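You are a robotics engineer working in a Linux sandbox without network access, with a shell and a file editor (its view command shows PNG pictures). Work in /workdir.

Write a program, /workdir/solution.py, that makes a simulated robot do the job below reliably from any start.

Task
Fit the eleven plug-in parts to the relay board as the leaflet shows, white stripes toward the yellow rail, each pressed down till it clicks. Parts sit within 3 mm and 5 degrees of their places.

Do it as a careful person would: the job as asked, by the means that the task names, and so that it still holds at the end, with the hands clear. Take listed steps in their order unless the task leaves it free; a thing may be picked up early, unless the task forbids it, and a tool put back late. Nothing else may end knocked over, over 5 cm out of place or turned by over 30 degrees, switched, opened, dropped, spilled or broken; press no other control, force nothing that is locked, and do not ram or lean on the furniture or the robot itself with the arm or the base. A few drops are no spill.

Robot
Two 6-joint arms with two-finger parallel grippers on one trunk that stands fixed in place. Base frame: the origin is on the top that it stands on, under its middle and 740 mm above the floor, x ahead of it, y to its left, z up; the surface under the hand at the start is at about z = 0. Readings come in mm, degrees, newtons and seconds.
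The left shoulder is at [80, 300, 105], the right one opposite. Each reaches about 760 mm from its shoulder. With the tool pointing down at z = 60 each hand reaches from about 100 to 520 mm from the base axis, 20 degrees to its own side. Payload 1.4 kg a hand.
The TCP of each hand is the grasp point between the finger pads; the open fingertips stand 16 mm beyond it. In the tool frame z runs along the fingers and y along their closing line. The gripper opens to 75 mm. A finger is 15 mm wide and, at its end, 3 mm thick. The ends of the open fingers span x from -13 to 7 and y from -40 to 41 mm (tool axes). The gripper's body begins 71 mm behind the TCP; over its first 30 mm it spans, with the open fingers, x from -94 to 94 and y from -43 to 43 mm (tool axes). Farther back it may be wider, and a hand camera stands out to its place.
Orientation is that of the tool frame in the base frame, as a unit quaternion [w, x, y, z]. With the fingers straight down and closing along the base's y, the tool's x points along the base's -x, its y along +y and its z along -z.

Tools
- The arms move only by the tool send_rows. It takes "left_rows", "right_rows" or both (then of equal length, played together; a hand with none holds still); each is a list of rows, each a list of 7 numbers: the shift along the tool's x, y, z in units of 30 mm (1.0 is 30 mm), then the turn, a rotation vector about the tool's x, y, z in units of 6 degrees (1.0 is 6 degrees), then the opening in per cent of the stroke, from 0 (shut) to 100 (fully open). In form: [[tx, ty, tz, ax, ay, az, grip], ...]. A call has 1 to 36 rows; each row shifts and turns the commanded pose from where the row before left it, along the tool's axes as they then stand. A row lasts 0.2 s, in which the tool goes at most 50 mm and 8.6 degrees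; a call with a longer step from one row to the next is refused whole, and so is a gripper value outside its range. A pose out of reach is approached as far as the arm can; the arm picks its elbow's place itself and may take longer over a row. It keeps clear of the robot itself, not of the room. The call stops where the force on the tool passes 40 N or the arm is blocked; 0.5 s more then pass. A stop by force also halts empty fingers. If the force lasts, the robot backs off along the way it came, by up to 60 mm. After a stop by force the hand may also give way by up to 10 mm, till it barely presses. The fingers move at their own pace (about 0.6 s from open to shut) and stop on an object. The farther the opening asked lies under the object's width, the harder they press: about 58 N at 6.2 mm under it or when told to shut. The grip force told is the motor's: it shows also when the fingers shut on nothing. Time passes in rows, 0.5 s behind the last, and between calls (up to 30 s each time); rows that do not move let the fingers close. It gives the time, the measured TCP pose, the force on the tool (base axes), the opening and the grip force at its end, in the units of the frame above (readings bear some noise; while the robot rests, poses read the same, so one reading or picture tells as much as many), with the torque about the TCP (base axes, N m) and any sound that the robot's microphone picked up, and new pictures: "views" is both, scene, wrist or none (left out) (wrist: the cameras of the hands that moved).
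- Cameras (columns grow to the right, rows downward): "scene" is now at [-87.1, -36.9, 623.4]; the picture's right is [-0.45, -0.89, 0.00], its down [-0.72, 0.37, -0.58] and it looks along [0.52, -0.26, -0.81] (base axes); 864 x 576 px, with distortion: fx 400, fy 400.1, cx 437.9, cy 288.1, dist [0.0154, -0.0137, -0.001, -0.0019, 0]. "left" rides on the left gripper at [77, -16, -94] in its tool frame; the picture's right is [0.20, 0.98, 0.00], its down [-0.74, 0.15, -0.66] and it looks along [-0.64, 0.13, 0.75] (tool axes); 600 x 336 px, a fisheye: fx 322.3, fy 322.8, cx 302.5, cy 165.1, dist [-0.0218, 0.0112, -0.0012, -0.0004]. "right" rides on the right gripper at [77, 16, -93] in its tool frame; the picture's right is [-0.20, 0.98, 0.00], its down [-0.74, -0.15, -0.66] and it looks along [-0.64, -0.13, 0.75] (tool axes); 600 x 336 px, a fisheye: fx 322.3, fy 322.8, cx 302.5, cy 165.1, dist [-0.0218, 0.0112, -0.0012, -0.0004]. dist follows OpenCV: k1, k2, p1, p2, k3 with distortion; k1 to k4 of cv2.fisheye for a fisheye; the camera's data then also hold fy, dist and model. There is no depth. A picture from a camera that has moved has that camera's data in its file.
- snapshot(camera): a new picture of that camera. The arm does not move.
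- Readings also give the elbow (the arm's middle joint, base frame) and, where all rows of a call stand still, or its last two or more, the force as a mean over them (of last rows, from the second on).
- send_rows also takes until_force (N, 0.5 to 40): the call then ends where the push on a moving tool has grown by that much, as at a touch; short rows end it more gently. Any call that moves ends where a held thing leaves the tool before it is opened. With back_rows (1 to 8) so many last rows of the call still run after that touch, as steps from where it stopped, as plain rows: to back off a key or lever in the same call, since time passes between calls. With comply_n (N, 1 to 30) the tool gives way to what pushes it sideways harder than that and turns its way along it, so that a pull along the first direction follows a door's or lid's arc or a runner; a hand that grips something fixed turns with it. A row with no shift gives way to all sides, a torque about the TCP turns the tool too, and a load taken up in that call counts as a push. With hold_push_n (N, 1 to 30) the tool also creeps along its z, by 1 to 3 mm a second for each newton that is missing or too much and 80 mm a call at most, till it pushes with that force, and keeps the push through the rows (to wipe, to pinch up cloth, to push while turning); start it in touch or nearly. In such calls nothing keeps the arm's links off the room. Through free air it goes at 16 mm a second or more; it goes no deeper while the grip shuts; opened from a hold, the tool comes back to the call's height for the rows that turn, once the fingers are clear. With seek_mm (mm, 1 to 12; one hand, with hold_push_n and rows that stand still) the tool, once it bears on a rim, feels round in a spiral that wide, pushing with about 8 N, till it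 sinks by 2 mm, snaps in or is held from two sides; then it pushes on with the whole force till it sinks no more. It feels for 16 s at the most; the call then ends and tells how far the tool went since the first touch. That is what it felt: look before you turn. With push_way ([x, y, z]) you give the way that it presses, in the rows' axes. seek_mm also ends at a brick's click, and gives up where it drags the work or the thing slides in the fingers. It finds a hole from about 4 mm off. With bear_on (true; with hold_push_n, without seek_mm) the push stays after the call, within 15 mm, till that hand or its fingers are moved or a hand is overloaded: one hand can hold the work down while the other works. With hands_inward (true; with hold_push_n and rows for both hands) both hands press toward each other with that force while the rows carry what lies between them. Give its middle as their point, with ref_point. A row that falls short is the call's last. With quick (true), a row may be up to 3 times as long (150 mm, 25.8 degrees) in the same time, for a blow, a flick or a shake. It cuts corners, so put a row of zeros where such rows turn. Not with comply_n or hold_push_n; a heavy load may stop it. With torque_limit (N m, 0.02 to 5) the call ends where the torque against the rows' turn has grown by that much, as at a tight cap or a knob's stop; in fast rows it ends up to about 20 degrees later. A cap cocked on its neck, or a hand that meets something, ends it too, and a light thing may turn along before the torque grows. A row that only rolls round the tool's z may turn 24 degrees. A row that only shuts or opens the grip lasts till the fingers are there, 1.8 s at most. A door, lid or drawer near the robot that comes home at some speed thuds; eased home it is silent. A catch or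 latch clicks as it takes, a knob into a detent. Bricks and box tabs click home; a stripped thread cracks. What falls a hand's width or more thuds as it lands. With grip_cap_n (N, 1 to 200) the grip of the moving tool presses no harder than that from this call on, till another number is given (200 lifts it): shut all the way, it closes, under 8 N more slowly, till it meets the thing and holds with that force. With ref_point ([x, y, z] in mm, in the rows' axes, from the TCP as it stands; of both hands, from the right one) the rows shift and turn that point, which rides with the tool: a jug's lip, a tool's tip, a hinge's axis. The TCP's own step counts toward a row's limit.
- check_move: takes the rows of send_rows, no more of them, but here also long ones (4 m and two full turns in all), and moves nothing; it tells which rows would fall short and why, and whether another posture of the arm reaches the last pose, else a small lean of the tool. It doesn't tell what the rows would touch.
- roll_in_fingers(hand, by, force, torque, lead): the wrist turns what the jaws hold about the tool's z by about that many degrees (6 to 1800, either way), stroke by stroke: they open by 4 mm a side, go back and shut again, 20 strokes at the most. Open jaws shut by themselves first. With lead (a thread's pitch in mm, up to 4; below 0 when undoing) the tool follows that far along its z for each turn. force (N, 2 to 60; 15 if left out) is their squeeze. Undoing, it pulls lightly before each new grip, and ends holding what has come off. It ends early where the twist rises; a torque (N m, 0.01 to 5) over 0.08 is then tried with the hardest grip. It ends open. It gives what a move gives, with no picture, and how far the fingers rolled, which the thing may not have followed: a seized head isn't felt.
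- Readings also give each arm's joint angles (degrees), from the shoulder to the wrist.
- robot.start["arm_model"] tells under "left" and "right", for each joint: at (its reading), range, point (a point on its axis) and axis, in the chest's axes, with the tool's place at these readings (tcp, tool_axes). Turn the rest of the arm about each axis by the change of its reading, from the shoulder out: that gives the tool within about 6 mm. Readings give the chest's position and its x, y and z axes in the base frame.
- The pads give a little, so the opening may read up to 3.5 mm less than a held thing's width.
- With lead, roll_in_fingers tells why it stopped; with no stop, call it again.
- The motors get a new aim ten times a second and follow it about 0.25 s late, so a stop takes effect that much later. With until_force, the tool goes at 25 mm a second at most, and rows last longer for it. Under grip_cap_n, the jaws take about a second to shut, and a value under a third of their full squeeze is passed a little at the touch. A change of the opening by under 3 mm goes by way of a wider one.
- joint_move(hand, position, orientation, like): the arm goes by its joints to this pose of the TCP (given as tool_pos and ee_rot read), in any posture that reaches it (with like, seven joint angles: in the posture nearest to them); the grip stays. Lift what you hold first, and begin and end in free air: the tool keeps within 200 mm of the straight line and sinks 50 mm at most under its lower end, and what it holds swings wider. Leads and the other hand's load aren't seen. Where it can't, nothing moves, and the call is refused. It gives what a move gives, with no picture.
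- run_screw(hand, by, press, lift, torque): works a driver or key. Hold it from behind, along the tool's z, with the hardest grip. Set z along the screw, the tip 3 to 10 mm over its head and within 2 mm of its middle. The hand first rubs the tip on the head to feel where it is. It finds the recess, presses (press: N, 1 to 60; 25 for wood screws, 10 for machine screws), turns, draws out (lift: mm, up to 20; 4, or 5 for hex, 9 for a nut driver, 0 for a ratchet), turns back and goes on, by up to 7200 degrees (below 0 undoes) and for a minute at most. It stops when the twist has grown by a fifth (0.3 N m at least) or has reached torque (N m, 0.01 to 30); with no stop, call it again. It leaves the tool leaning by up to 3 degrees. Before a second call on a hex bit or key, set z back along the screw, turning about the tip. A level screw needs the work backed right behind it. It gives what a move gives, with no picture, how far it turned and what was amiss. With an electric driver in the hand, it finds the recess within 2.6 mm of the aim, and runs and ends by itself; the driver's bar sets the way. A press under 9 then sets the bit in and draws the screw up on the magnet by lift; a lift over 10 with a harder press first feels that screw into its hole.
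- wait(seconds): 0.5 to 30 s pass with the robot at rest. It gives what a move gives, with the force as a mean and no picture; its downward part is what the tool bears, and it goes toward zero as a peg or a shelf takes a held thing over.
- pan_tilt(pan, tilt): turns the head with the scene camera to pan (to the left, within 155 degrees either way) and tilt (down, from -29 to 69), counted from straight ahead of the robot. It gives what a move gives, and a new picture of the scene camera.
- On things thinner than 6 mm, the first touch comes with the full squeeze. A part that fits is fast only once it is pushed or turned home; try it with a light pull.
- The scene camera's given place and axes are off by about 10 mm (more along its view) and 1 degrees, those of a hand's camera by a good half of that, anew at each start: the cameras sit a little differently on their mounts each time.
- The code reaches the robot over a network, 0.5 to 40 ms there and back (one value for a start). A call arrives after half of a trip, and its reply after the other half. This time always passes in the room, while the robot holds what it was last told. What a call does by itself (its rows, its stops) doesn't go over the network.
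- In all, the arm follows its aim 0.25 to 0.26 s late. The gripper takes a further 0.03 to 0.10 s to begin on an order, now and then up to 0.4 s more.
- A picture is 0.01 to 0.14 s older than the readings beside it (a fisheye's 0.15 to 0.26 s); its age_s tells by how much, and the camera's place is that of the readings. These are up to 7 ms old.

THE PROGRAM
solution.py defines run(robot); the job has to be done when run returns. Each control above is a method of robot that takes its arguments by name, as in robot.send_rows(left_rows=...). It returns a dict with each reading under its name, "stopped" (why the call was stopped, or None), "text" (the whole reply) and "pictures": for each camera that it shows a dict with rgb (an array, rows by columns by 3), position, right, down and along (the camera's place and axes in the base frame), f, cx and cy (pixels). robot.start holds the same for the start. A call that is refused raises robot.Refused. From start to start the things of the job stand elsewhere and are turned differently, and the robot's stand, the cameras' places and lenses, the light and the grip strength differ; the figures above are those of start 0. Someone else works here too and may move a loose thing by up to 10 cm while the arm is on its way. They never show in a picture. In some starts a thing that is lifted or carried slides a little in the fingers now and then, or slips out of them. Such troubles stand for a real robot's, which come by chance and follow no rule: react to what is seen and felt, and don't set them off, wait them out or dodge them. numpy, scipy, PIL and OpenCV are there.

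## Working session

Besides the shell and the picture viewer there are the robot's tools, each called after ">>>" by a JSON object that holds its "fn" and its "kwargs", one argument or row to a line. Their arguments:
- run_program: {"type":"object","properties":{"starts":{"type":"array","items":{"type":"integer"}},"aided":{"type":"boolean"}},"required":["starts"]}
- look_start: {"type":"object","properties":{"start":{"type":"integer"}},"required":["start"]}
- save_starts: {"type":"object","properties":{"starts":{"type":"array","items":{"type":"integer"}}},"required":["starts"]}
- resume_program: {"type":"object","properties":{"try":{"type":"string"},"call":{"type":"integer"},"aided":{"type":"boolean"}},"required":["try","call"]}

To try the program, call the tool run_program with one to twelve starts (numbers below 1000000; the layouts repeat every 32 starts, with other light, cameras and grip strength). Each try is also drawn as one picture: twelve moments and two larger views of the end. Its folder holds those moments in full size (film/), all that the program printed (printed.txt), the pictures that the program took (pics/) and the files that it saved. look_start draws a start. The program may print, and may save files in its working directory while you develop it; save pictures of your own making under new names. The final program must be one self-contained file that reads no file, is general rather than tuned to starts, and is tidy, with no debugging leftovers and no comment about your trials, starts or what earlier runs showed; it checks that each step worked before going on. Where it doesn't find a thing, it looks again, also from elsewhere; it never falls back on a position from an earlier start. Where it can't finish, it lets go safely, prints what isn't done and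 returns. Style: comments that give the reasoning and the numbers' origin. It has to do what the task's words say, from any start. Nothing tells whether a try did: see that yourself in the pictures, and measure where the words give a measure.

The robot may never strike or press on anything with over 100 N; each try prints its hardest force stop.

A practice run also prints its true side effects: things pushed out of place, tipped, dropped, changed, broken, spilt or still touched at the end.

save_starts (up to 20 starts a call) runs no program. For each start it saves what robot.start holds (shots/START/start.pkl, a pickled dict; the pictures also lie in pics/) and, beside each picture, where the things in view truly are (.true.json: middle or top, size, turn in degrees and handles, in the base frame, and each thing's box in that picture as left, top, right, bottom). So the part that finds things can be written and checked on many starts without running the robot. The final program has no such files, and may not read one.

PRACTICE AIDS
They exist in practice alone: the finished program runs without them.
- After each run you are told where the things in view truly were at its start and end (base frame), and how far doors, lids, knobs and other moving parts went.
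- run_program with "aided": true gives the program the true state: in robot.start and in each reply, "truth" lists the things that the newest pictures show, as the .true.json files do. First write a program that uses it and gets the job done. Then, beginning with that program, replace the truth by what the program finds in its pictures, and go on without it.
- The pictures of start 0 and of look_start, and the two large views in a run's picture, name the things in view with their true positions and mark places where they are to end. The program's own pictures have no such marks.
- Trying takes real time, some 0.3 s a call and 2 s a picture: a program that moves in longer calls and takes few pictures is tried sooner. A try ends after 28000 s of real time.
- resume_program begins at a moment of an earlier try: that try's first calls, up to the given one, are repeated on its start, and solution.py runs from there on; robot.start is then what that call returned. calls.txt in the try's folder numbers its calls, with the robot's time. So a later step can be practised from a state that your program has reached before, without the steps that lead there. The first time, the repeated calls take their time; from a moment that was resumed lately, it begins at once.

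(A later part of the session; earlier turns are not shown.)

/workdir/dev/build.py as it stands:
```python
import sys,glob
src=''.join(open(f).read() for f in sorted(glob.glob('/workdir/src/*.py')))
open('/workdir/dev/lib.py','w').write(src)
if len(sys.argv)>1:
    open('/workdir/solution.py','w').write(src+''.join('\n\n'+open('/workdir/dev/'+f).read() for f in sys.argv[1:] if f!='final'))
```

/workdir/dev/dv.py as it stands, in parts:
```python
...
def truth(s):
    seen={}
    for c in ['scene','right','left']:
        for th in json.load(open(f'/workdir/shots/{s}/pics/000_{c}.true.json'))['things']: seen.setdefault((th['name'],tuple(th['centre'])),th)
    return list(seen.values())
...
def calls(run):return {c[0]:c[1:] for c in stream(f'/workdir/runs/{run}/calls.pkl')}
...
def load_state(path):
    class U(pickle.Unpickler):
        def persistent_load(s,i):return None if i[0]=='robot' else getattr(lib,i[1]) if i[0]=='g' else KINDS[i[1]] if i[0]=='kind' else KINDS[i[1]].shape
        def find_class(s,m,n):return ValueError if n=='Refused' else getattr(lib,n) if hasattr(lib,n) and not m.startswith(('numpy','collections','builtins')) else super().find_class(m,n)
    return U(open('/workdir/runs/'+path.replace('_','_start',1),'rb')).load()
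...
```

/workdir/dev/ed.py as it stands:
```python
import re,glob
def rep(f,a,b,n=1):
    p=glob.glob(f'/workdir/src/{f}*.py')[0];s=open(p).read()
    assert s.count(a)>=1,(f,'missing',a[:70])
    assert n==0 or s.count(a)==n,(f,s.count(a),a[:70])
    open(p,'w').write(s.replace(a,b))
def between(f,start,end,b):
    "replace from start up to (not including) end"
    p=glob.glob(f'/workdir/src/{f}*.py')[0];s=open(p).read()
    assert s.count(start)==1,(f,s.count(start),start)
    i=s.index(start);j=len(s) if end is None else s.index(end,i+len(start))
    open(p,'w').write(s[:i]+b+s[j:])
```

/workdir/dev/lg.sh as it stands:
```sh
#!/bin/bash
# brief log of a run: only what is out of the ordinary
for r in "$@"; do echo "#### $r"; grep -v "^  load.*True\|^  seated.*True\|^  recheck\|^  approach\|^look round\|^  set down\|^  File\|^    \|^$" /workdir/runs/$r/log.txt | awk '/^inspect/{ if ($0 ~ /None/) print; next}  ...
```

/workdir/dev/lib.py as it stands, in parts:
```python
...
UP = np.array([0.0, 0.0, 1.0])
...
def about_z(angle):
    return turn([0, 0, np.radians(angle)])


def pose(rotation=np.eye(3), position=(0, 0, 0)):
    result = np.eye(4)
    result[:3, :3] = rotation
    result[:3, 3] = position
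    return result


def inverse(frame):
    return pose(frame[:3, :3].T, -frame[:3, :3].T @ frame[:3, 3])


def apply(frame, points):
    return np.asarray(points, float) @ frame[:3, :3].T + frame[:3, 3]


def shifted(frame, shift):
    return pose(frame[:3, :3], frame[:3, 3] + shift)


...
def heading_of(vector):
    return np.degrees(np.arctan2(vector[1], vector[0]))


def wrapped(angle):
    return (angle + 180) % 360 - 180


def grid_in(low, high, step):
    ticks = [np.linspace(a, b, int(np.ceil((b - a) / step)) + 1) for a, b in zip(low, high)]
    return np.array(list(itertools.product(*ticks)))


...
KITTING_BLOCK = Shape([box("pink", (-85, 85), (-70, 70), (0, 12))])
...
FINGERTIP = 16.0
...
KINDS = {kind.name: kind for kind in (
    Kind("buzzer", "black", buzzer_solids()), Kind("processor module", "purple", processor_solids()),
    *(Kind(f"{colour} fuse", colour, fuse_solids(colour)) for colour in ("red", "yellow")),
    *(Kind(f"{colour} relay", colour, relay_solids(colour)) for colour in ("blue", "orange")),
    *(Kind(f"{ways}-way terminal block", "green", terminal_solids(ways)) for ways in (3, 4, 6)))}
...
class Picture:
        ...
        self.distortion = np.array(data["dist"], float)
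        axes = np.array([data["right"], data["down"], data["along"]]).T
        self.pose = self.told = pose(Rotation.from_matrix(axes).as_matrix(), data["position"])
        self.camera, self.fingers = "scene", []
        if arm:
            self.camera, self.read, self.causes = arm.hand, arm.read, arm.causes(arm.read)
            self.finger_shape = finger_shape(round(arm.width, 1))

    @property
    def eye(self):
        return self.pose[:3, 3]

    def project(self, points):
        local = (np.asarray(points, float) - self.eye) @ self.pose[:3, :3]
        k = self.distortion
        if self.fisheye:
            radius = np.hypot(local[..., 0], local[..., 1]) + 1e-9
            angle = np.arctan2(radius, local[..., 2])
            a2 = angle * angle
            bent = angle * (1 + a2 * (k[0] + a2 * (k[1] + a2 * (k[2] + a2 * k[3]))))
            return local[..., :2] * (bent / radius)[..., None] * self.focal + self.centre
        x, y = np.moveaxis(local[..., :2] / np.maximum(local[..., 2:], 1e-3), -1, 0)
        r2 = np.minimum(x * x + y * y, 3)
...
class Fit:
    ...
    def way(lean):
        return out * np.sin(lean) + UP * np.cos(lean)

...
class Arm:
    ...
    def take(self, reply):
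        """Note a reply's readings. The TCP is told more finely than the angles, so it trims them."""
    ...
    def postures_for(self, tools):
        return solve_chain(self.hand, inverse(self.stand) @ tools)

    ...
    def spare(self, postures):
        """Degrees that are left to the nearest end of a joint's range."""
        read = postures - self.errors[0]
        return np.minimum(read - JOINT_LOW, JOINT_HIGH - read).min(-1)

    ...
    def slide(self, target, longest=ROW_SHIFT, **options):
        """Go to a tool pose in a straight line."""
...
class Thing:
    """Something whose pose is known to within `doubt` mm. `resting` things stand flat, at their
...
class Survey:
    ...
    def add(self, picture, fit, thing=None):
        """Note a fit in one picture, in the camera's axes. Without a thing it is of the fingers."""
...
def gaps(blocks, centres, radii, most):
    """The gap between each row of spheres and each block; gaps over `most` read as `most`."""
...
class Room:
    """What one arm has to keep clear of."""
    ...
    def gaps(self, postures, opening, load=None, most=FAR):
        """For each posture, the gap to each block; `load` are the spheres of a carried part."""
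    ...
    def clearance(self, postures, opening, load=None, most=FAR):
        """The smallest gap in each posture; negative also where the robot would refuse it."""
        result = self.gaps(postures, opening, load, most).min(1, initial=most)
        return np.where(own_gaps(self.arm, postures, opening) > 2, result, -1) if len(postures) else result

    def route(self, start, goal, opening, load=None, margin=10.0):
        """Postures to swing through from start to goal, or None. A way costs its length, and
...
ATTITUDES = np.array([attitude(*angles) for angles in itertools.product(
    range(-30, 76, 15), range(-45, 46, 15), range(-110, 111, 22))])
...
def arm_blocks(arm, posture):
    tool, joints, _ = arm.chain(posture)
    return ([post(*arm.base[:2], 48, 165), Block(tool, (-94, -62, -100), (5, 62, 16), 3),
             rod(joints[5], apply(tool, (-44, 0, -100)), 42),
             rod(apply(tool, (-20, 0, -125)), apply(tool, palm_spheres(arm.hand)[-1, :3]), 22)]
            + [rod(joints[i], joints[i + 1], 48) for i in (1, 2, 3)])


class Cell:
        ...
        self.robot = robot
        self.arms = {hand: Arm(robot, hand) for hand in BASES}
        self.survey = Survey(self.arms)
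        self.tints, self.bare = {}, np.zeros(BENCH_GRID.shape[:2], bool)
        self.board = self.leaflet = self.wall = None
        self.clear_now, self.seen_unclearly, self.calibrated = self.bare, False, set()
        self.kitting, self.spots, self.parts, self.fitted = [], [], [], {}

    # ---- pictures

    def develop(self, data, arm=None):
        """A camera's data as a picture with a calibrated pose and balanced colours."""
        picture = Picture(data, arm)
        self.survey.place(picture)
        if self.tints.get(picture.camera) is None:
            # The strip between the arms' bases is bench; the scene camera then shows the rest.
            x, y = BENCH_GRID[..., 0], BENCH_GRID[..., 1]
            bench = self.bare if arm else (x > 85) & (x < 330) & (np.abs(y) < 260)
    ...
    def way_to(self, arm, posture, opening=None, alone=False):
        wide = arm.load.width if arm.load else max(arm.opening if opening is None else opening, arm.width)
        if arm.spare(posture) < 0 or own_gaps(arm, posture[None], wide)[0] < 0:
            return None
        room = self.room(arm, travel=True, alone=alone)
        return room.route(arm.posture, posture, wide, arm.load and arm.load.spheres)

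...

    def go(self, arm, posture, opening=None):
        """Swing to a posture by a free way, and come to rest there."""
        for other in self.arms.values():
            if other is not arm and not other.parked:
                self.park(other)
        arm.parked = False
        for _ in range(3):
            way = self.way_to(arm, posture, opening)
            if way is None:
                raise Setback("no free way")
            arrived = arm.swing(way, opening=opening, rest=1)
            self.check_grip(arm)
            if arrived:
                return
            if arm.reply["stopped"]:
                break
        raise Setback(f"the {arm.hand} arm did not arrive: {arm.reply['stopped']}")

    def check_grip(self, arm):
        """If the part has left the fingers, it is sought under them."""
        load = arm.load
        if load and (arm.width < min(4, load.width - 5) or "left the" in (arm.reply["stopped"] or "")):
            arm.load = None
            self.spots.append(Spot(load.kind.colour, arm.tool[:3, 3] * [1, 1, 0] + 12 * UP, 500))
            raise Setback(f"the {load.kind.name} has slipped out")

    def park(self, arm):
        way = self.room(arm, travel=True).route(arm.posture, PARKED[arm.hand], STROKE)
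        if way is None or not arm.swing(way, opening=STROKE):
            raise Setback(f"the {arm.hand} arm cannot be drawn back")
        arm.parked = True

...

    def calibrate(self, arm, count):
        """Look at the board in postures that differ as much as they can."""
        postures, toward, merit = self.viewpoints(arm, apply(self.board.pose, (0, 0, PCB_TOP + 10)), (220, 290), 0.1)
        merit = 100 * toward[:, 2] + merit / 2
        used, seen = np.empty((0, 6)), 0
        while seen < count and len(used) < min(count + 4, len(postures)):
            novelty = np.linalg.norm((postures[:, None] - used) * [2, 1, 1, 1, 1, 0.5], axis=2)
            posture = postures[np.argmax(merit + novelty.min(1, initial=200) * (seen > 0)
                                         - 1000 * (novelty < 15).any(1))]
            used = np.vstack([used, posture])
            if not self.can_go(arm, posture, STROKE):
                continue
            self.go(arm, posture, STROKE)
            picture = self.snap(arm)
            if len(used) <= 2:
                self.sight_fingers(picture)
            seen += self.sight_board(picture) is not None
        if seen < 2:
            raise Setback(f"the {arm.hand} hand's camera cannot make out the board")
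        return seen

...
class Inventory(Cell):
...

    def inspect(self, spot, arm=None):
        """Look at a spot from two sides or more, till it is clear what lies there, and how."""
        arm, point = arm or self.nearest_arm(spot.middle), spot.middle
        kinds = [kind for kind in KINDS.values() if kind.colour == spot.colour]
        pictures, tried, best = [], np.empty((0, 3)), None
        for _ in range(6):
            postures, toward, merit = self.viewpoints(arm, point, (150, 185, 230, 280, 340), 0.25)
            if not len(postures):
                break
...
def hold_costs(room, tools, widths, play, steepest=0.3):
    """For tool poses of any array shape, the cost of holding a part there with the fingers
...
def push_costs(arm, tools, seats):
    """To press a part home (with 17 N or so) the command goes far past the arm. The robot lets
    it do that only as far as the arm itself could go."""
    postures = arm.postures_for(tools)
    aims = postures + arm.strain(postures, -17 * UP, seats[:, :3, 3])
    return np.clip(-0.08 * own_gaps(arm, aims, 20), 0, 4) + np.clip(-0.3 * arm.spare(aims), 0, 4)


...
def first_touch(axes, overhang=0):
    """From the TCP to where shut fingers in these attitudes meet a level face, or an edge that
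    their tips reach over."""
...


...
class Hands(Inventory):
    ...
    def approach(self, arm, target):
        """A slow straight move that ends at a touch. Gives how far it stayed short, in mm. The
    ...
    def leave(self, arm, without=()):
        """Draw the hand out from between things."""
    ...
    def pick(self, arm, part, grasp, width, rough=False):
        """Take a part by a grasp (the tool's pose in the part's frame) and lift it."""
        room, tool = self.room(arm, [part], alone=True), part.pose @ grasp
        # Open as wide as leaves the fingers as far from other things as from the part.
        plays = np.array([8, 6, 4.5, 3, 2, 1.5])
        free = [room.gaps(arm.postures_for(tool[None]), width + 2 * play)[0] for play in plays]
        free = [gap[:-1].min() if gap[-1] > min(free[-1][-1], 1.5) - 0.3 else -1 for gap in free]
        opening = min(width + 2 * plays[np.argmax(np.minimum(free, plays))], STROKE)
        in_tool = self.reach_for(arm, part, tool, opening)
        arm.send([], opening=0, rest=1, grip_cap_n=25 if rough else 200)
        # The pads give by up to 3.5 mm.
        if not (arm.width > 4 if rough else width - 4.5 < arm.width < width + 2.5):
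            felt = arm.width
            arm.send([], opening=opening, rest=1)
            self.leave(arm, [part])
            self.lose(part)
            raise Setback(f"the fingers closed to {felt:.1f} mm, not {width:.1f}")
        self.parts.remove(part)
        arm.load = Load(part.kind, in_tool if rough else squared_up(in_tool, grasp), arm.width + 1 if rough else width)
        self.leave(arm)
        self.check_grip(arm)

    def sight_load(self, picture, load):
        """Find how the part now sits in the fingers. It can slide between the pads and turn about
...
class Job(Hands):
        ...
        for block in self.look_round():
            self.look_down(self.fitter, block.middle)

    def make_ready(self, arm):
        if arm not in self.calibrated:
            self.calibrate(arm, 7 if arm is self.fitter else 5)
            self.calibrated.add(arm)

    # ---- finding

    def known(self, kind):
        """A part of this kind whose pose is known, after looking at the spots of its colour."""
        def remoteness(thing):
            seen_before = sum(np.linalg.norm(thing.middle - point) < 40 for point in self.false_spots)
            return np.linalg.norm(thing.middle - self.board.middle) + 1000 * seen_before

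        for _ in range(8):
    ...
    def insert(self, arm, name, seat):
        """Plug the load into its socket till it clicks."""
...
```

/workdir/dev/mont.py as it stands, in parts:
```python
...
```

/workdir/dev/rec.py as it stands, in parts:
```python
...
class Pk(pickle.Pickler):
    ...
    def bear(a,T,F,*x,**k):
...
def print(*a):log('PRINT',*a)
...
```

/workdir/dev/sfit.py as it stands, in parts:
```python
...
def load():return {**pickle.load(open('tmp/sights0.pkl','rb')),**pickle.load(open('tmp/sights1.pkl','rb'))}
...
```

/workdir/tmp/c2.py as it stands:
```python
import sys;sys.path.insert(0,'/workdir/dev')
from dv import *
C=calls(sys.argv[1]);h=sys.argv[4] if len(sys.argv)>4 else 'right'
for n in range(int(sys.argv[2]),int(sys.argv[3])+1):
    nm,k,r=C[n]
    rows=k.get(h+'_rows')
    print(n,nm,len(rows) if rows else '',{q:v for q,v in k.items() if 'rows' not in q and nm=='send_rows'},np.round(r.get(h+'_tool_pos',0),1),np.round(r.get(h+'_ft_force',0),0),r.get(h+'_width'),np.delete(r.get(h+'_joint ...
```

```bash
cd /workdir; dev/lg.sh 037_start34 037_start62 037_start59 037_start47 | cut -c1-150
```

```text
#### 037_start34
calibrated right 7 pic 13 [1. 5. 1. 2. 4. 1. 1.] [-4.2  5.5 
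BZ1 c36 t96 calibrated left 5 pic 22 [1. 4. 3. 2. 1.] [-9.8  7.4 -3.7  0
pr 
U1 c89 t204 pr 
F1 c137 t280   rough 160 right
  aside 166 {'topple': False} [171.9 -82.3   5.4]
pr pr 
F2 c225 t454 pr    ! 235 {'stopped': '9 (right hand): the held thing left the tool; the commanded pose is now the meas'}
 X 235 56 set_down the yellow fuse has slipped out 0.94/0.66/876
PRINT setback at F2: the yellow fuse has slipped out
pr pr 
K1 c294 t549 pr 
K2 c333 t616 pr 
K3 c372 t676 pr 
K4 c407 t728 pr 
X1 c452 t794 pr   push 493 3-way terminal block False 3:8.6 o3:8.6 7:7.7 12:7.3 o3:8.1 7:7.6 12:7.2 o3:7.9 7:7.5 12:7.4 end [ 
  shown 498
  pressed on 533 3-way terminal block False 
PRINT setback at X1: the 3-way terminal block does not click in X1
pr 
X2 c565 t941   rough 580 right
  aside 586 {'topple': False} [ 122.9 -100.1    8.9]
pr pr pr 
X3 c676 t1149 pr pr PRINT all eleven parts are fitted
end c278 t 
#### 037_start62
calibrated right 7 pic 13 [1. 9. 1. 4. 8. 4. 2.] [ 3.5 17.7 
BZ1 c36 t94 calibrated left 5 pic 22 [1. 1. 2. 6. 5.] [ 0.7 18.  -4.6  0
pr 
U1 c91 t204 pr 
F1 c128 t261 pr 
F2 c176 t358   dragged 198 right [-46.  46.   0.] [ 0.9 -
  dragged 221 right [-46.  46.   0.] [ 0.6  
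  rough 235 right
  aside 241 {'topple': False} [ 267.3 -443.1    4.5]
pr pr 
K1 c298 t620 pr 
K2 c338 t685 pr 
K3 c372 t739 pr 
K4 c407 t789   rough 427 left
  aside 434 {'topple': False} [ 164.2 -132.5    9.4]
pr pr 
X1 c499 t974 pr 
X2 c542 t1047 pr 
X3 c574 t1089 pr pr PRINT all eleven parts are fitted
end c309 t 
#### 037_start59
calibrated right 7 pic 13 [1. 8. 2. 2. 2. 1. 1.] [ -5.9 -14.
BZ1 c34 t80 pr 
U1 c73 t134 pr 
F1 c118 t201 pr pr 
F2 c175 t290   rough 188 right
  aside 195 {'topple': False} [ 110.1 -140.5    3.3]
pr pr 
K1 c251 t452 calibrated left 5 pic 62 [1. 2. 3. 1. 3.] [ -8.8 -17.   -3.5
pr 
K2 c315 t589 pr 
K3 c351 t653 pl    ! 381 {'stopped': '3 (left hand): the arm was blocked; the commanded pose is now the measured one'}
  push 382 orange relay False 3:9.3 o3:9.2 7:7.1 12:10.2 end [ 2.2 -1.8 10.6 -0.8 -2.1  0.2] F [-3.5  3.8 -0.1
   ! 395 {'stopped': '3 (left hand): the arm was blocked; the commanded pose is now the measured one'}
  push 396 orange relay False 3:8.9 o3:7.5 7:4.2 12:5.5 end [ 0.9 -0.6  5.6 -0.4 -0.6 -0.1] F [ 0.9 -0.1  0.8]
   ! 410 {'stopped': '3 (left hand): the arm was blocked; the commanded pose is now the measured one'}
  push 411 orange relay False 3:9.5 o3:9.3 7:7.6 12:9.6 end [-1.2 -3.8  9.7 -1.1 -0.  -0.7] F [-4.8  6.  -1.6]
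PRINT setback at K3: the orange relay does not go into K3
  aside 419 {} [ 121.1 -140.    22.9]
inspect 91 orange [ 115.2 -106.4   12. ] -> None
pr 
K4 c464 t834  X 481 99 pick the fingers closed to 0.0 mm, not 34.0 0.88/0.62/900
PRINT setback at K4: the fingers closed to 0.0 mm, not 34.0
  dragged 508 right [-62.8  16.8   0. ] [ 0.
  dragged 528 right [-62.8  16.8   0. ] [ 0.
  dragged 546 right [-62.8  16.8   0. ] [ 0.
  dragged 566 right [-62.8  16.8   0. ] [ 0.
  dragged 587 right [-62.8  16.8   0. ] [ 0.
  dragged 607 right [-62.8 -16.8   0. ] [ 0.
  dragged 627 right [-62.8  16.8   0. ] [ 0.
  dragged 647 right [-62.8  16.8   0. ] [ 0.
  dragged 664 right [-62.8  16.8   0. ] [ 0.
K4 c664 t1305   dragged 685 right [-43.5  11.6   0. ] [ 0.
inspect 131 blue [ 747.6 -416.6   10.2] -> None
  dragged 711 right [-62.8 -16.8   0. ] [ 0.
  dragged 729 right [-43.5 -11.6   0. ] [ 0.
   ! 757 {'stopped': '5 (right hand): the arm was blocked (hand on something outside); the commanded p'}
  dragged 763 right [-22.5  39.    0. ] [ 0.
  rough 785 right
  aside 793 {'topple': False} [  98.  -120.4   21.1]
   ! 797 {'the right forearm leant on something, up to 8 N': ''}
pr pl pr 
X1 c880 t1790 pr 
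X2 c919 t1853 pr 
X3 c948 t1888 pr PRINT all eleven parts are fitted
end c511 t 
#### 037_start47
calibrated right 7 pic 13 [1. 3. 6. 1. 5. 2. 1.] [-21.5  -4.
BZ1 c35 t89 pr 
U1 c72 t141   rough 89 right
  aside 95 {'topple': False} [  50.8 -103.8   13.9]
pr 
F1 c134 t266 calibrated left 5 pic 39 [0. 8. 1. 3. 8.] [-13.6  -2.5  -3.3
  in the way 157 [ 238.  -233.2   12. ]
pr pr 
F2 c218 t438   dragged 238 right [-29.   -7.8   0. ] [ 0.
  rough 255 right
  aside 261 {'topple': False} [ 155.2 -102.7    1.5]
 X 268 60 pick no free way 0.89/0.84/604
PRINT setback at F2: no free way
pr pr 
K1 c323 t648 pr  X 361 79 set_down the blue relay has slipped out 0.68/0.30/679
PRINT setback at K1: the blue relay has slipped out
   ! 362 {'stopped': '1 (right hand): the held thing left the tool; the commanded pose is now the meas'}
inspect 81 blue [ 232.2 -448.4   12. ] -> None
pr    ! 388 {'stopped': '25 (right hand): the held thing left the tool; the commanded pose is now the mea', 'heard': 'thud'}
 X 388 85 set_down the blue relay has slipped out 0.92/0.90/840
PRINT setback at K1: the blue relay has slipped out
inspect 87 blue [ 225.6 -443.7   12. ] -> None
pr 
K2 c434 t850 pr pr pr 
K3 c509 t977 pr pr 
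K4 c568 t1057 inspect 122 blue [ 371.9 -298.7   12. ] -> None
pr 
X1 c609 t1122   rough 630 right
  aside 636 {'topple': False} [ 139.4 -107.    13.5]
pr 
X2 c670 t1260   rough 677 right
  aside 683 {'topple': False} [ 140.7 -109.2   12.2]
pr 
X3 c721 t1374 pr PRINT all eleven parts are fitted
end c363 t 
```

```bash
cd /workdir; export OMP_NUM_THREADS=1 OPENBLAS_NUM_THREADS=1; awk '/^== F1/,/aside 326/' runs/037_start54/log.txt | head -40 | cut -c1-250; SC=0.9 python3 dev/see.py 037_54:45-53
```

```text
== F1 call 148 pic 39 t 307 cpu 60
calibrated left 5 pic 44 [0. 3. 1. 2. 1.] [ 9.8 -9.3 -2.6  0.1 -1.1  0.1] [ 0.4  0.2  0.2 -0.6 -1.6 -0.3]
inspect 46 red [270.2  64.9  24. ] -> red fuse [255.8  62.   25.3] yaw 46 tilt 0 | true red fuse [255.0, 62.0, 21.0] 46.0 0
  recheck 47 [-2.1 -1.1 -0.   0.2 -0.1 -0.2] 0.93/0.81/441 red fuse [253.6  61.   25.3] yaw 46 tilt 0 | true red fuse [255.0, 62.0, 21.0] 46.0 0
  picked 179 right  width 8.7 of 9.4 [ 0.   0.  18.8] [ 0.2  0.  -1. ]
  load 48 True [-0.2  0.1  0.1  0.2  0.1  0. ] 0.87/0.51/353 0.87/0.44/344
  load 49 True [ 0.2 -0.1  0.  -0.1 -0.1 -0.1] 0.83/0.11/295 0.75/0.04/304
  load 50 True [ 0.3  0.   0.1  0.1 -0.2  0. ] 0.84/0.16/302 0.75/0.03/311
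   ! 197 {'stopped': '2 (right hand): the force on the tool passed its limit at 41 N (the readings are'}
  push 198 red fuse False 3:14.3 o3:13.5 7:12.7 12:20.4 end [ 1.9  1.3 20.4  0.9 -2.1  0.2] F [2.8 0.3 1.8] z [ 0.1 -0.1 -1. ]
  load 51 True [ 0.  -0.  -0.3  0.1 -0.6 -0.1] 0.83/0.16/300 0.75/0.04/307
  push 217 red fuse False 3:14.6 o3:15.6 7:12.8 12:12.4 o3:14.8 7:12.9 12:12.4 o3:14.8 7:12.6 12:12.3 end [-1.2  0.8 12.2  1.1 -0.3  0.4] F [-2.7 -2.8 35.6] z [ 0.1 -0.1 -1. ]
  load 52 True [-0.3 -0.1 -0.4  0.1 -0.3 -0.1] 0.83/0.13/301 0.74/0.04/307
   ! 231 {'stopped': '2 (right hand): the force on the tool passed its limit at 41 N (the readings are'}
  push 232 red fuse False 3:13.9 o3:13.8 7:13.0 12:20.7 end [ 1.7  1.7 20.7  1.4 -1.9 -0.1] F [0.6 0.2 2. ] z [ 0.1 -0.1 -1. ]
PRINT setback at F1: the red fuse does not go into F1
  approach 238 short 24.2 [ 4.3  0.2 24. ]
  aside 240 {} [ 175.9 -106.5   32.7]
inspect 54 red [ 175.9 -106.5   32.7] -> red fuse [165.9 -99.9  30.5] yaw -102 tilt 14 | true red fuse [167.0, -100.0, 30.0] 77.0 14
  recheck 55 [ 0.7 -0.4  0.4  0.5 -1.4  0.4] 0.93/0.75/421 red fuse [ 166.7 -100.2   30.9] yaw -102 tilt 13 | true red fuse [167.0, -100.0, 30.0] 77.0 14
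  picked 253 right  width 8.9 of 9.4 [ 0.   0.  18.8] [-0.2  0.  -1. ]
  load 56 True [-1.5 -0.1 -0.7 -0.2 -0.1 -0. ] 0.85/0.41/343 0.75/0.35/323
  load 57 True [ 0.2 -0.   0.   0.  -0.1 -0. ] 0.85/0.08/304 0.81/0.06/318
  load 58 True [ 0.2 -0.  -0.1  0.1 -0.2 -0.1] 0.84/0.12/307 0.82/0.14/317
  push 277 red fuse False 3:16.7 o3:16.4 7:11.7 12:11.2 o3:16.0 7:11.6 12:11.3 o3:16.6 7:11.5 12:11.0 end [-1.2  0.2 11.1  0.1 -0.7  0.1] F [-2.4 -1.8 35.4] z [ 0.1 -0.1 -1. ]
  load 59 True [-0.2 -0.  -0.4  0.2 -0.4 -0.1] 0.85/0.12/310 0.81/0.12/332
  push 297 red fuse False 3:16.2 o3:15.5 7:12.1 12:11.7 o3:16.9 7:11.9 12:11.5 o3:16.3 7:12.0 12:11.6 end [-1.6  0.9 11.6  1.2 -0.1  0.4] F [-1.2 -0.6 36. ] z [ 0.1 -0.1 -1. ]
  load 60 True [-0.2 -0.2 -0.4 -0.1 -0.2 -0.2] 0.84/0.14/313 0.79/0.05/321
  push 317 red fuse False 3:15.9 o3:15.9 7:11.7 12:11.4 o3:16.1 7:11.4 12:11.1 o3:15.5 7:11.2 12:10.9 end [-0.9 -0.4 10.9  0.5 -1.1  0.1] F [-0.9 -0.8 34.5] z [ 0.1 -0.1 -1. ]
PRINT setback at F1: the red fuse does not go into F1
  approach 324 short 11.0 [-1.3 -1.8 11.6]
  aside 326 {} [ 287.9 -415.6   20.2]
== F1 call 1149 pic 157 t 1936 cpu 238
inspect 162 red [ 290.6 -391.1   12. ] -> red fuse [ 271.8 -397.8   19.6] yaw 76 tilt 1 | true red fuse [272.0, -399.0, 21.0] 74.0 1
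  recheck 163 [ 0.3 -0.8  1.2  0.1  0.6 -1.1] 0.93/0.56/376 red fuse [ 272.1 -398.6   20.9] yaw 74 tilt 1 | true red fuse [272.0, -399.0, 21.0] 74.0 1
  picked 1171 right  width 8.9 of 9.4 [ 6.  -0.  19.5] [ 0.6 -0.  -0.8]
  load 164 True [-1.1  0.2 -1.2  0.1  1.2  0.2] 0.76/0.73/312 0.68/0.00/294
  load 165 True [-0.1  0.  -0.   0.   0.1  0. ] 0.84/0.51/318 0.75/0.25/340
  load 166 True [-0.  0.  0.  0.  0. -0.] 0.84/0.50/319 0.76/0.47/369
  push 1199 red fuse False 3:16.7 o3:15.8 7:13.5 12:10.1 17:9.2 o3:15.5 7:14.5 12:10.0 17:9.4 o3:15.2 7:15.0 12:10.0 17:9.3 end [ 0.2 -4.8  9.6 -5.  -2.6  1. ] F [-3.3  1.5 33.5] z [ 0.5 -0.4 -0.8]
```

View /workdir/tmp/m.png

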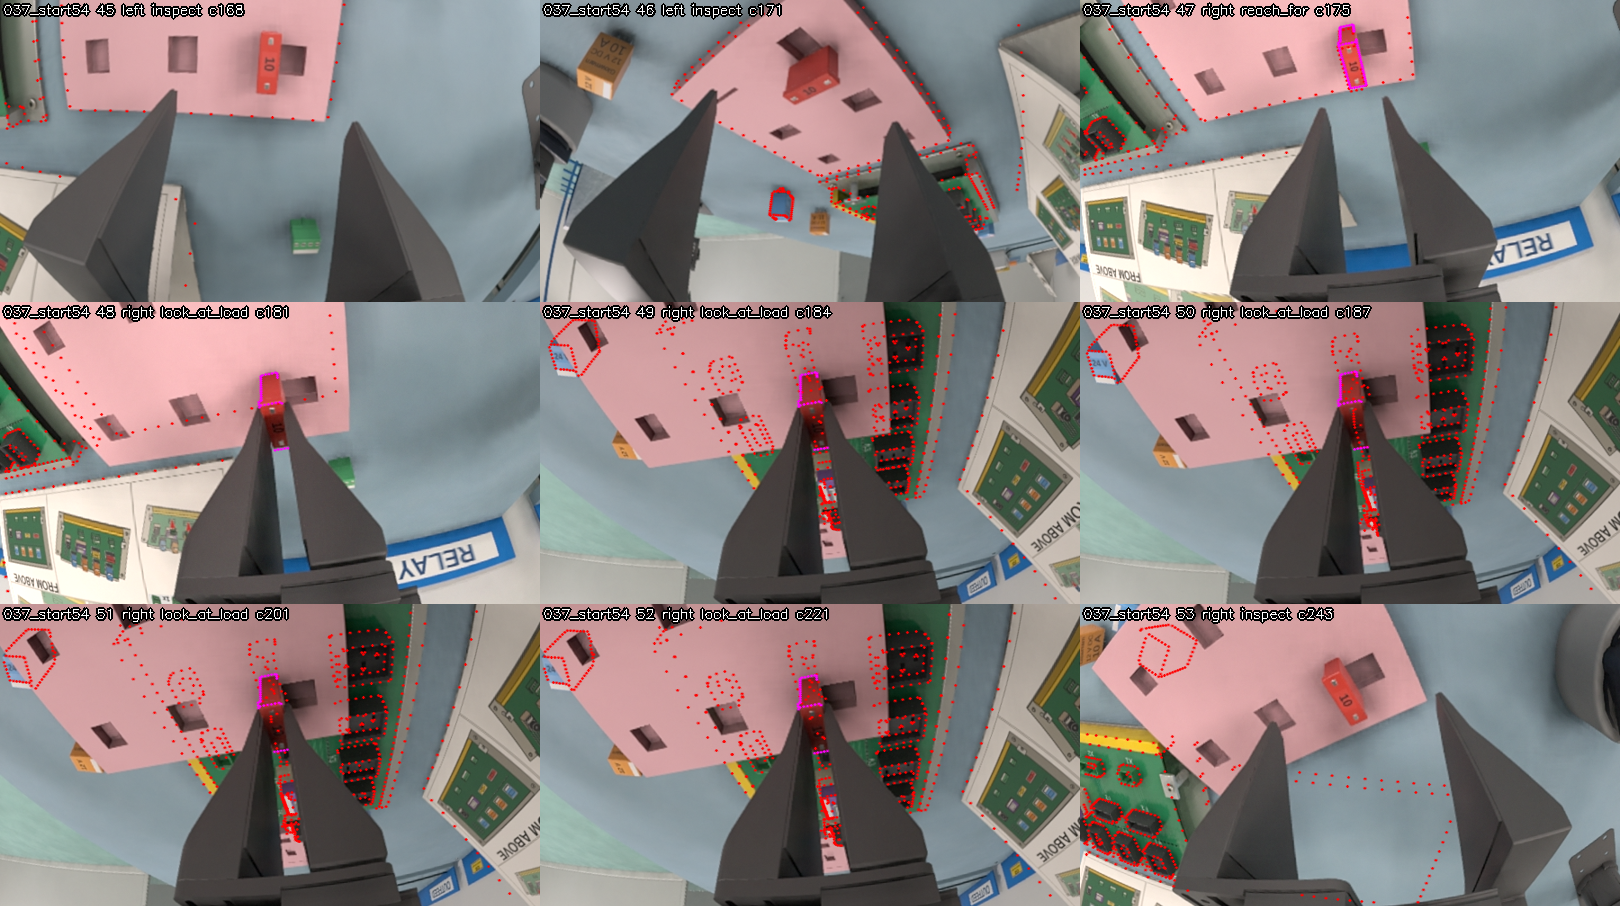

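```bash
cd /workdir; export OMP_NUM_THREADS=1 OPENBLAS_NUM_THREADS=1; python3 - <<'E'
import sys;sys.path.insert(0,'/workdir/dev')
from dv import *
for s in range(32):
    T=truth(s);ks=[t for t in T if t['name']=='kitting block']
    for t in T:
        if t['name'] in('kitting block','leaflet') or 'board' in t['name']:continue
        for k in ks:
            l=(np.array(t['centre'])-k['centre'])@about_z(k['yaw'])
            if abs(l[0])<85 and abs(l[1])<70 and (t['tilt']<10 or 'fuse' in t['name']):print(s,t['name'],t['centre'],'tilt',t['tilt'],'local',l[:2].round(),'rel yaw',round(wrapped(t['yaw']-k['yaw'])),k['centre'][:2])
E
python3 tmp/c2.py 037_start54 176 186 | cut -c1-220
```

```text
11 yellow fuse [435.0, -524.0, 17.0] tilt 88 local [26. 44.] rel yaw -18 [388.0, -504.0]
22 red fuse [255.0, 62.0, 21.0] tilt 0 local [-47.  35.] rel yaw 90 [265.0, 4.0]
176 send_rows 2 {} [256.1  51.4  80.1] [ 0. -1.  1.] 25.7 [59.5 32.  72.9 67.3 90.4 13.4]   
177 send_rows 5 {'until_force': 13} [254.3  51.1  48.3] [1. 0. 1.] 25.7 [59.7 32.3 79.7 60.2 90.4 13.5]   
178 send_rows 1 {'grip_cap_n': 200} [254.6  51.6  47.1] [0. 0. 1.] 8.7 [59.8 32.3 79.9 59.8 90.6 13.6]   
179 send_rows 4 {} [255.5  51.9  78.1] [-0. -2. -3.] 8.7 [59.6 32.3 72.9 67.3 90.4 13.5]   
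180 wait  {} [255.5  51.9  78.1] [-0. -1. -3.] 8.7 [59.6 32.3 72.9 67.3 90.4 13.5]   
181 snapshot  {} 0 0 None [0 0]   
182 send_rows 18 {} [ 386.4 -131.5   91.5] [-0.  0. -2.] 8.7 [24.6 23.5 82.7 72.5 98.1 69.1]   
183 wait  {} [ 386.4 -131.6   91.5] [-0.  1. -2.] 8.7 [24.6 23.5 82.7 72.5 98.1 69.1]   
184 snapshot  {} 0 0 None [0 0]   
185 send_rows 2 {} [ 383.7 -134.    84.5] [1. 0. 1.] 8.7 [24.1 22.6 85.6 70.4 97.5 69. ]   
186 wait  {} [ 383.7 -134.    84.5] [1. 0. 2.] 8.7 [24.2 22.6 85.6 70.3 97.5 69. ]   
```

View /workdir/runs/037_start54/film.png

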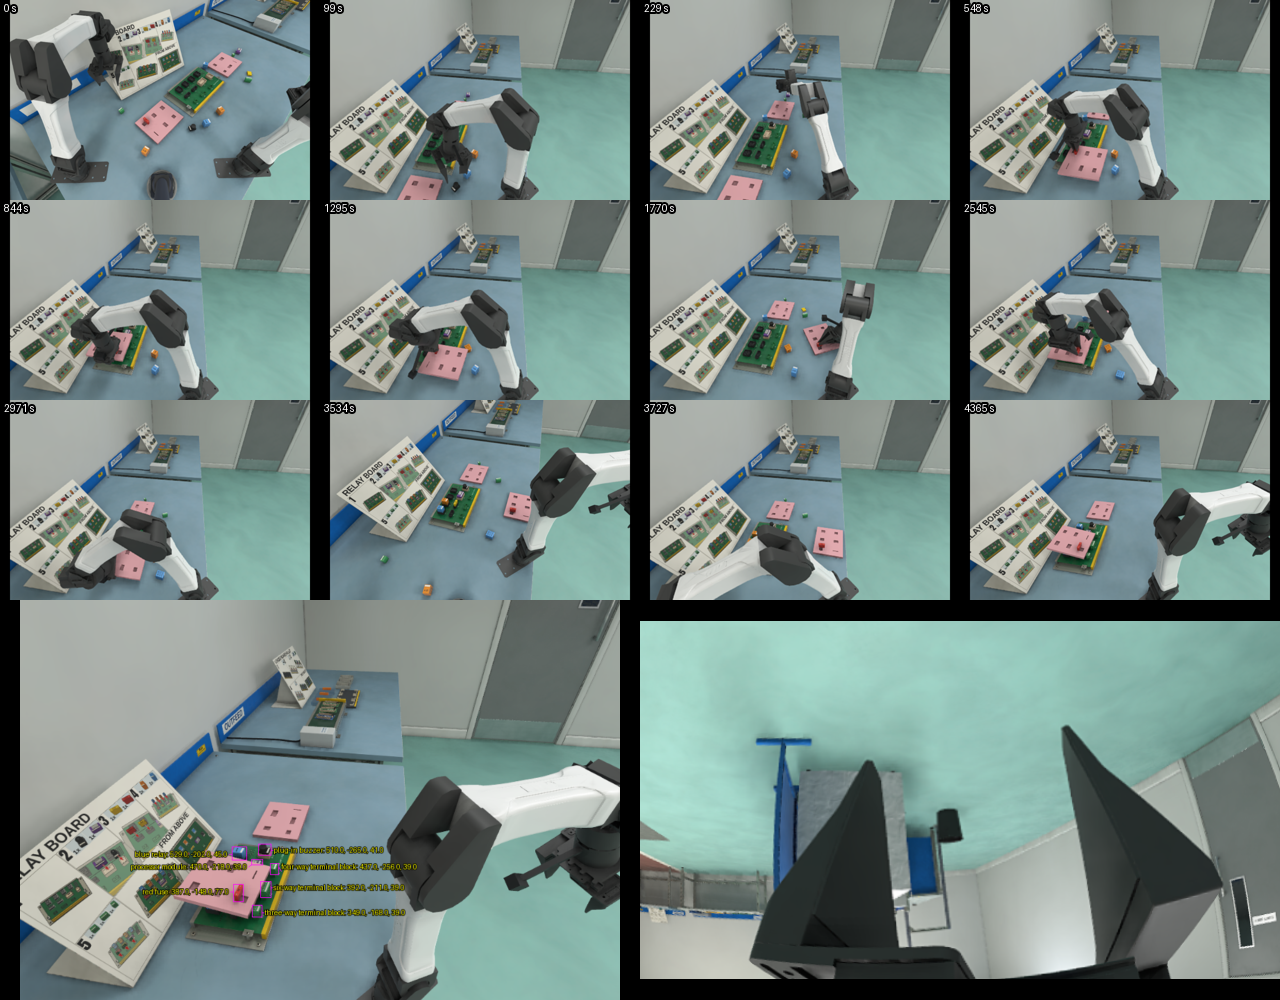

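```bash
cd /workdir; export OMP_NUM_THREADS=1 OPENBLAS_NUM_THREADS=1; cat dev/res.sh dev/exp_res.py; cat > tmp/p3.py <<'E'
import sys;sys.path.insert(0,'/workdir/dev')
from ed import *
rep('60','''    def go(self, arm, posture, opening=None):
        """Swing to a posture by a free way, and come to rest there."""
        for other in self.arms.values():
            if other is not arm and not other.parked:
                self.park(other)
''','''    def other(self, arm):
        return next(other for other in self.arms.values() if other is not arm)

    def go(self, arm, posture, opening=None, together=False):
        """Swing to a posture by a free way. The other arm makes room unless they work `together`."""
        if not (together or self.other(arm).parked):
            self.park(self.other(arm))
''')
rep('78','''        room, tool = self.room(arm, [part], alone=True), part.pose @ grasp
        # Open as wide''','''        block = self.stuck_in(part)
        if block:
            self.make_ready(self.other(arm))
        room, tool = self.room(arm, [part], alone=True), part.pose @ grasp
        # Open as wide''')
rep('78','''        self.leave(arm)
        self.check_grip(arm)

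    def sight_load''','''        if block:
            self.pull_out(arm, block)
        self.leave(arm)
        self.check_grip(arm)

    def stuck_in(self, part):
        """The kitting block that a part stands upright on: its pins may stick in the foam."""
        for block in self.kitting:
            inside = np.abs(apply(inverse(block.pose), part.middle)[:2]) < KITTING_BLOCK.high[:2]
            if inside.all() and part.pose[2, 2] > 0.95:
                return block
        return None

    def holding_down(self, helper, block, point):
        """Where the shut fingertips can best keep a block down against a pull at a point."""
        half = KITTING_BLOCK.high[:2]
        places, pulled = grid_in((-70, -55, 12), (70, 55, 12), 20), apply(inverse(block.pose), point)[:2]
        # The block would tip about one of its edges; this is the push needed for each N of pull.
        levers = np.max([(half + side * pulled) / (half + side * places[:, :2]) for side in (-1, 1)], (0, 2))
        axes = about_z(heading_of(point - helper.base)) @ ATTITUDES[ATTITUDES[:, 2, 2] < -0.75]
        tools = np.array([pose(rotation, place - touch) for place in apply(block.pose, places)
                          for rotation, touch in zip(axes, first_touch(axes))])
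        costs = hold_costs(self.room(helper, [block]), tools, 0.0, 0) + np.repeat(levers, len(axes))
        best = np.argsort(costs)[:3000]
        other, postures = self.other(helper), helper.postures_for(tools[best])
        apart = Room(helper, arm_blocks(other, other.posture)).gaps(postures, 0.0).min(1)
        costs = costs[best] + push_costs(helper, tools[best], tools[best]) - 0.15 * apart
        return tools[best[costs.argmin()]] if costs.min() < np.inf else None

    def pull_out(self, arm, block):
        """The light block would come up with the load, so the other hand holds it down."""
        helper, start = self.other(arm), arm.tool
        tool = self.holding_down(helper, block, apply(start, arm.load.in_tool[:3, 3]))
        if tool is None:
            return
        self.go(helper, helper.postures_for(shifted(tool, 45 * UP)), 0, together=True)
        self.approach(helper, shifted(tool, -2 * UP))
        helper.bear([helper.tool] * 2, [-8 * UP, -17 * UP], (0, 0, FINGERTIP))
        arm.slide(shifted(start, 30 * UP), 2, rest=1)
        helper.slide(shifted(tool, 50 * UP), 14, rest=1)
        self.park(helper)

    def sight_load''')
# make_ready moves down to the cell
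between('82','    def make_ready(self, arm):','    # ---- finding','')
rep('60','''    def calibrate(self, arm, count):''','''    def make_ready(self, arm):
        if arm not in self.calibrated:
            self.calibrate(arm, 7 if arm is self.fitter else 5)
            self.calibrated.add(arm)

    def calibrate(self, arm, count):''')
between('64','''    @property
    def fitter(self):''','    def inspect(','')
rep('60','''    # ---- pictures
''','''    @property
    def fitter(self):
        """The arm that is nearer to the board."""
        return min(self.arms.values(), key=lambda arm: np.linalg.norm(self.board.middle - arm.base))

    # ---- pictures
''')
E
python3 tmp/p3.py; cat > tmp/h1.py <<'E'
import sys;sys.path.insert(0,'/workdir/dev')
from dv import *
c=load_state('037_54/state148.pkl')[0];C=calls('037_start54');r=c.arms['right'];l=c.arms['left'];r.take(C[178][2]);print(r.tool)
k=KINDS['red fuse'];part=Thing(k,k.shape,pose(about_z(46),(254,61,11)));b=c.stuck_in(part);print(b.middle)
t=time.time();T=c.holding_down(l,b,part.pose[:3,3]);print(time.time()-t,T,apply(inverse(b.pose),apply(T,(0,0,16))),l.postures_for(T))
print(Room(l,arm_blocks(r,r.posture)).gaps(l.postures_for(T[None]),0.),c.way_to(l,l.postures_for(shifted(T,45*UP)),0))
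E
python3 dev/build.py rec.py; python3 tmp/h1.py
```

```text
#!/bin/bash
# usage: dev/res.sh 021_start21 239 "F2 K1"   (builds solution.py that resumes there and fits these)
cat > /workdir/dev/exp_res.py <<F
def run(robot):
    robot=Rec(robot);c,x=restore(robot,'$1/state$2.pkl');c.__dict__.pop('troubles',None);robot.n=$2
    for a in c.arms.values():a.take(robot.start)
    try:
        for name in '$3'.split():c.fit(name,KINDS[PARTS[name]])
    except Exception:log(traceback.format_exc())
    log('end',list(c.fitted))
F
cd /workdir; python3 dev/build.py rec.py exp_res.py
def run(robot):
    robot=Rec(robot);c,x=restore(robot,'021_start29/state398.pkl');c.__dict__.pop('troubles',None);robot.n=398
    for a in c.arms.values():a.take(robot.start)
    try:
        for name in 'K4'.split():c.fit(name,KINDS[PARTS[name]])
    except Exception:log(traceback.format_exc())
    log('end',list(c.fitted))
[[ -0.67  -0.73   0.12 262.57]
 [ -0.72   0.68   0.13  55.14]
 [ -0.18  -0.    -0.98  44.29]
 [  0.     0.     0.     1.  ]]
[277.33   1.79   6.  ]
2.0009028911590576 [[  0.65   0.56   0.5  224.46]
 [  0.73  -0.65  -0.22  55.7 ]
 [  0.21   0.51  -0.84  27.27]
 [  0.     0.     0.     1.  ]] [-67.21   6.07  13.89] [-79.21  -3.93 141.38  22.77 -26.35  60.77]
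[[40.   13.48 36.81  5.83 40.   40.   40.  ]] None
```

```bash
cd /workdir; export OMP_NUM_THREADS=1 OPENBLAS_NUM_THREADS=1; cat > tmp/p4.py <<'E'
import sys;sys.path.insert(0,'/workdir/dev')
from ed import *
between('78','''        costs = hold_costs(self.room(helper, [block]), tools, 0.0, 0)''','    def pull_out(','''        costs = hold_costs(self.room(helper, [block]), tools, 0.0, 0) + np.repeat(levers, len(axes))
        tools, costs, other = tools[costs < np.inf], costs[costs < np.inf], self.other(helper)
        apart = Room(helper, arm_blocks(other, other.posture)).gaps(helper.postures_for(tools), 0.0).min(1)
        for index in np.argsort(costs + push_costs(helper, tools, tools) - 0.15 * apart)[:100]:
            if self.way_to(helper, helper.postures_for(shifted(tools[index], 45 * UP)), 0) is not None:
                return tools[index]
        return None

''')
E
python3 tmp/p4.py; python3 dev/build.py rec.py; python3 tmp/h1.py
```

```text
[[ -0.67  -0.73   0.12 262.57]
 [ -0.72   0.68   0.13  55.14]
 [ -0.18  -0.    -0.98  44.29]
 [  0.     0.     0.     1.  ]]
[277.33   1.79   6.  ]Traceback (most recent call last):
  File "/workdir/tmp/h1.py", line 5, in <module>
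    t=time.time();T=c.holding_down(l,b,part.pose[:3,3]);print(time.time()-t,T,apply(inverse(b.pose),apply(T,(0,0,16))),l.postures_for(T))
                                                                                                    ~~~~~^^^^^^^^^^^^
  File "/workdir/dev/lib.py", line 65, in apply
    return np.asarray(points, float) @ frame[:3, :3].T + frame[:3, 3]
                                       ~~~~~^^^^^^^^
TypeError: 'NoneType' object is not subscriptable
```

```bash
cd /workdir; export OMP_NUM_THREADS=1 OPENBLAS_NUM_THREADS=1; cat > tmp/h2.py <<'E'
import sys;sys.path.insert(0,'/workdir/dev')
from dv import *
c=load_state('037_54/state148.pkl')[0];C=calls('037_start54');r=c.arms['right'];l=c.arms['left'];r.take(C[178][2]);print(l.posture,l.parked,l.tool)
block=c.kitting[0];point=np.array([262,55,11]);helper=l;self=c
half = KITTING_BLOCK.high[:2]
places, pulled = grid_in((-70, -55, 12), (70, 55, 12), 20), apply(inverse(block.pose), point)[:2]
levers = np.max([(half + side * pulled) / (half + side * places[:, :2]) for side in (-1, 1)], (0, 2))
axes = about_z(heading_of(point - helper.base)) @ ATTITUDES[ATTITUDES[:, 2, 2] < -0.6]
tools = np.array([pose(rotation, place - touch) for place in apply(block.pose, places) for rotation, touch in zip(axes, first_touch(axes))])
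costs = hold_costs(self.room(helper, [block]), tools, 0.0, 0) + np.repeat(levers, len(axes))
print((costs<np.inf).sum(),len(costs),pulled,r.tool[:3,0])
tools, costs, other = tools[costs < np.inf], costs[costs < np.inf], self.other(helper)
apart = Room(helper, arm_blocks(other, other.posture)).gaps(helper.postures_for(tools), 0.0).min(1)
print(np.histogram(apart,[0,5,10,20,30,39,41]))
for i in np.argsort(costs-.15*apart)[:400:20]:
    po=l.postures_for(shifted(tools[i],45*UP));room=c.room(l,travel=True)
    print(apply(inverse(block.pose),apply(tools[i],(0,0,16)))[:2],'%.1f %.0f'%(costs[i],apart[i]),po,l.spare(po),room.clearance(po[None],0.),room.route(l.posture,po,0.) is not None,room.route(l.posture,po,75.) is not None)
E
python3 tmp/h2.py
```

```text
[-10.06 -19.75  65.04  15.14   0.21  -0.49] True [[  0.5    0.18   0.85 349.58]
 [ -0.1    0.98  -0.15 241.04]
 [ -0.86  -0.     0.5  649.24]
 [  0.     0.     0.     1.  ]]
55 24640 [-47.62  28.26] [-0.67 -0.72 -0.18]
(array([32, 15,  8,  0,  0,  0]), array([ 0,  5, 10, 20, 30, 39, 41]))
[  8.72 -14.15] 2.7 10 [-79.16  30.82  93.64  57.86 -51.5    2.11] 30.136895941997267 [-16.52] False False
[-68.75 -41.93] 4.8 1 [-72.82 -30.39 154.37   9.41  -0.35  72.23] 20.6326272171583 [1.12] False False
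[-64.69 -54.47] 8.0 7 [-89.72  26.64  97.02  71.47 -49.88 -36.4 ] 16.530047753963245 [-2.67] False False
```

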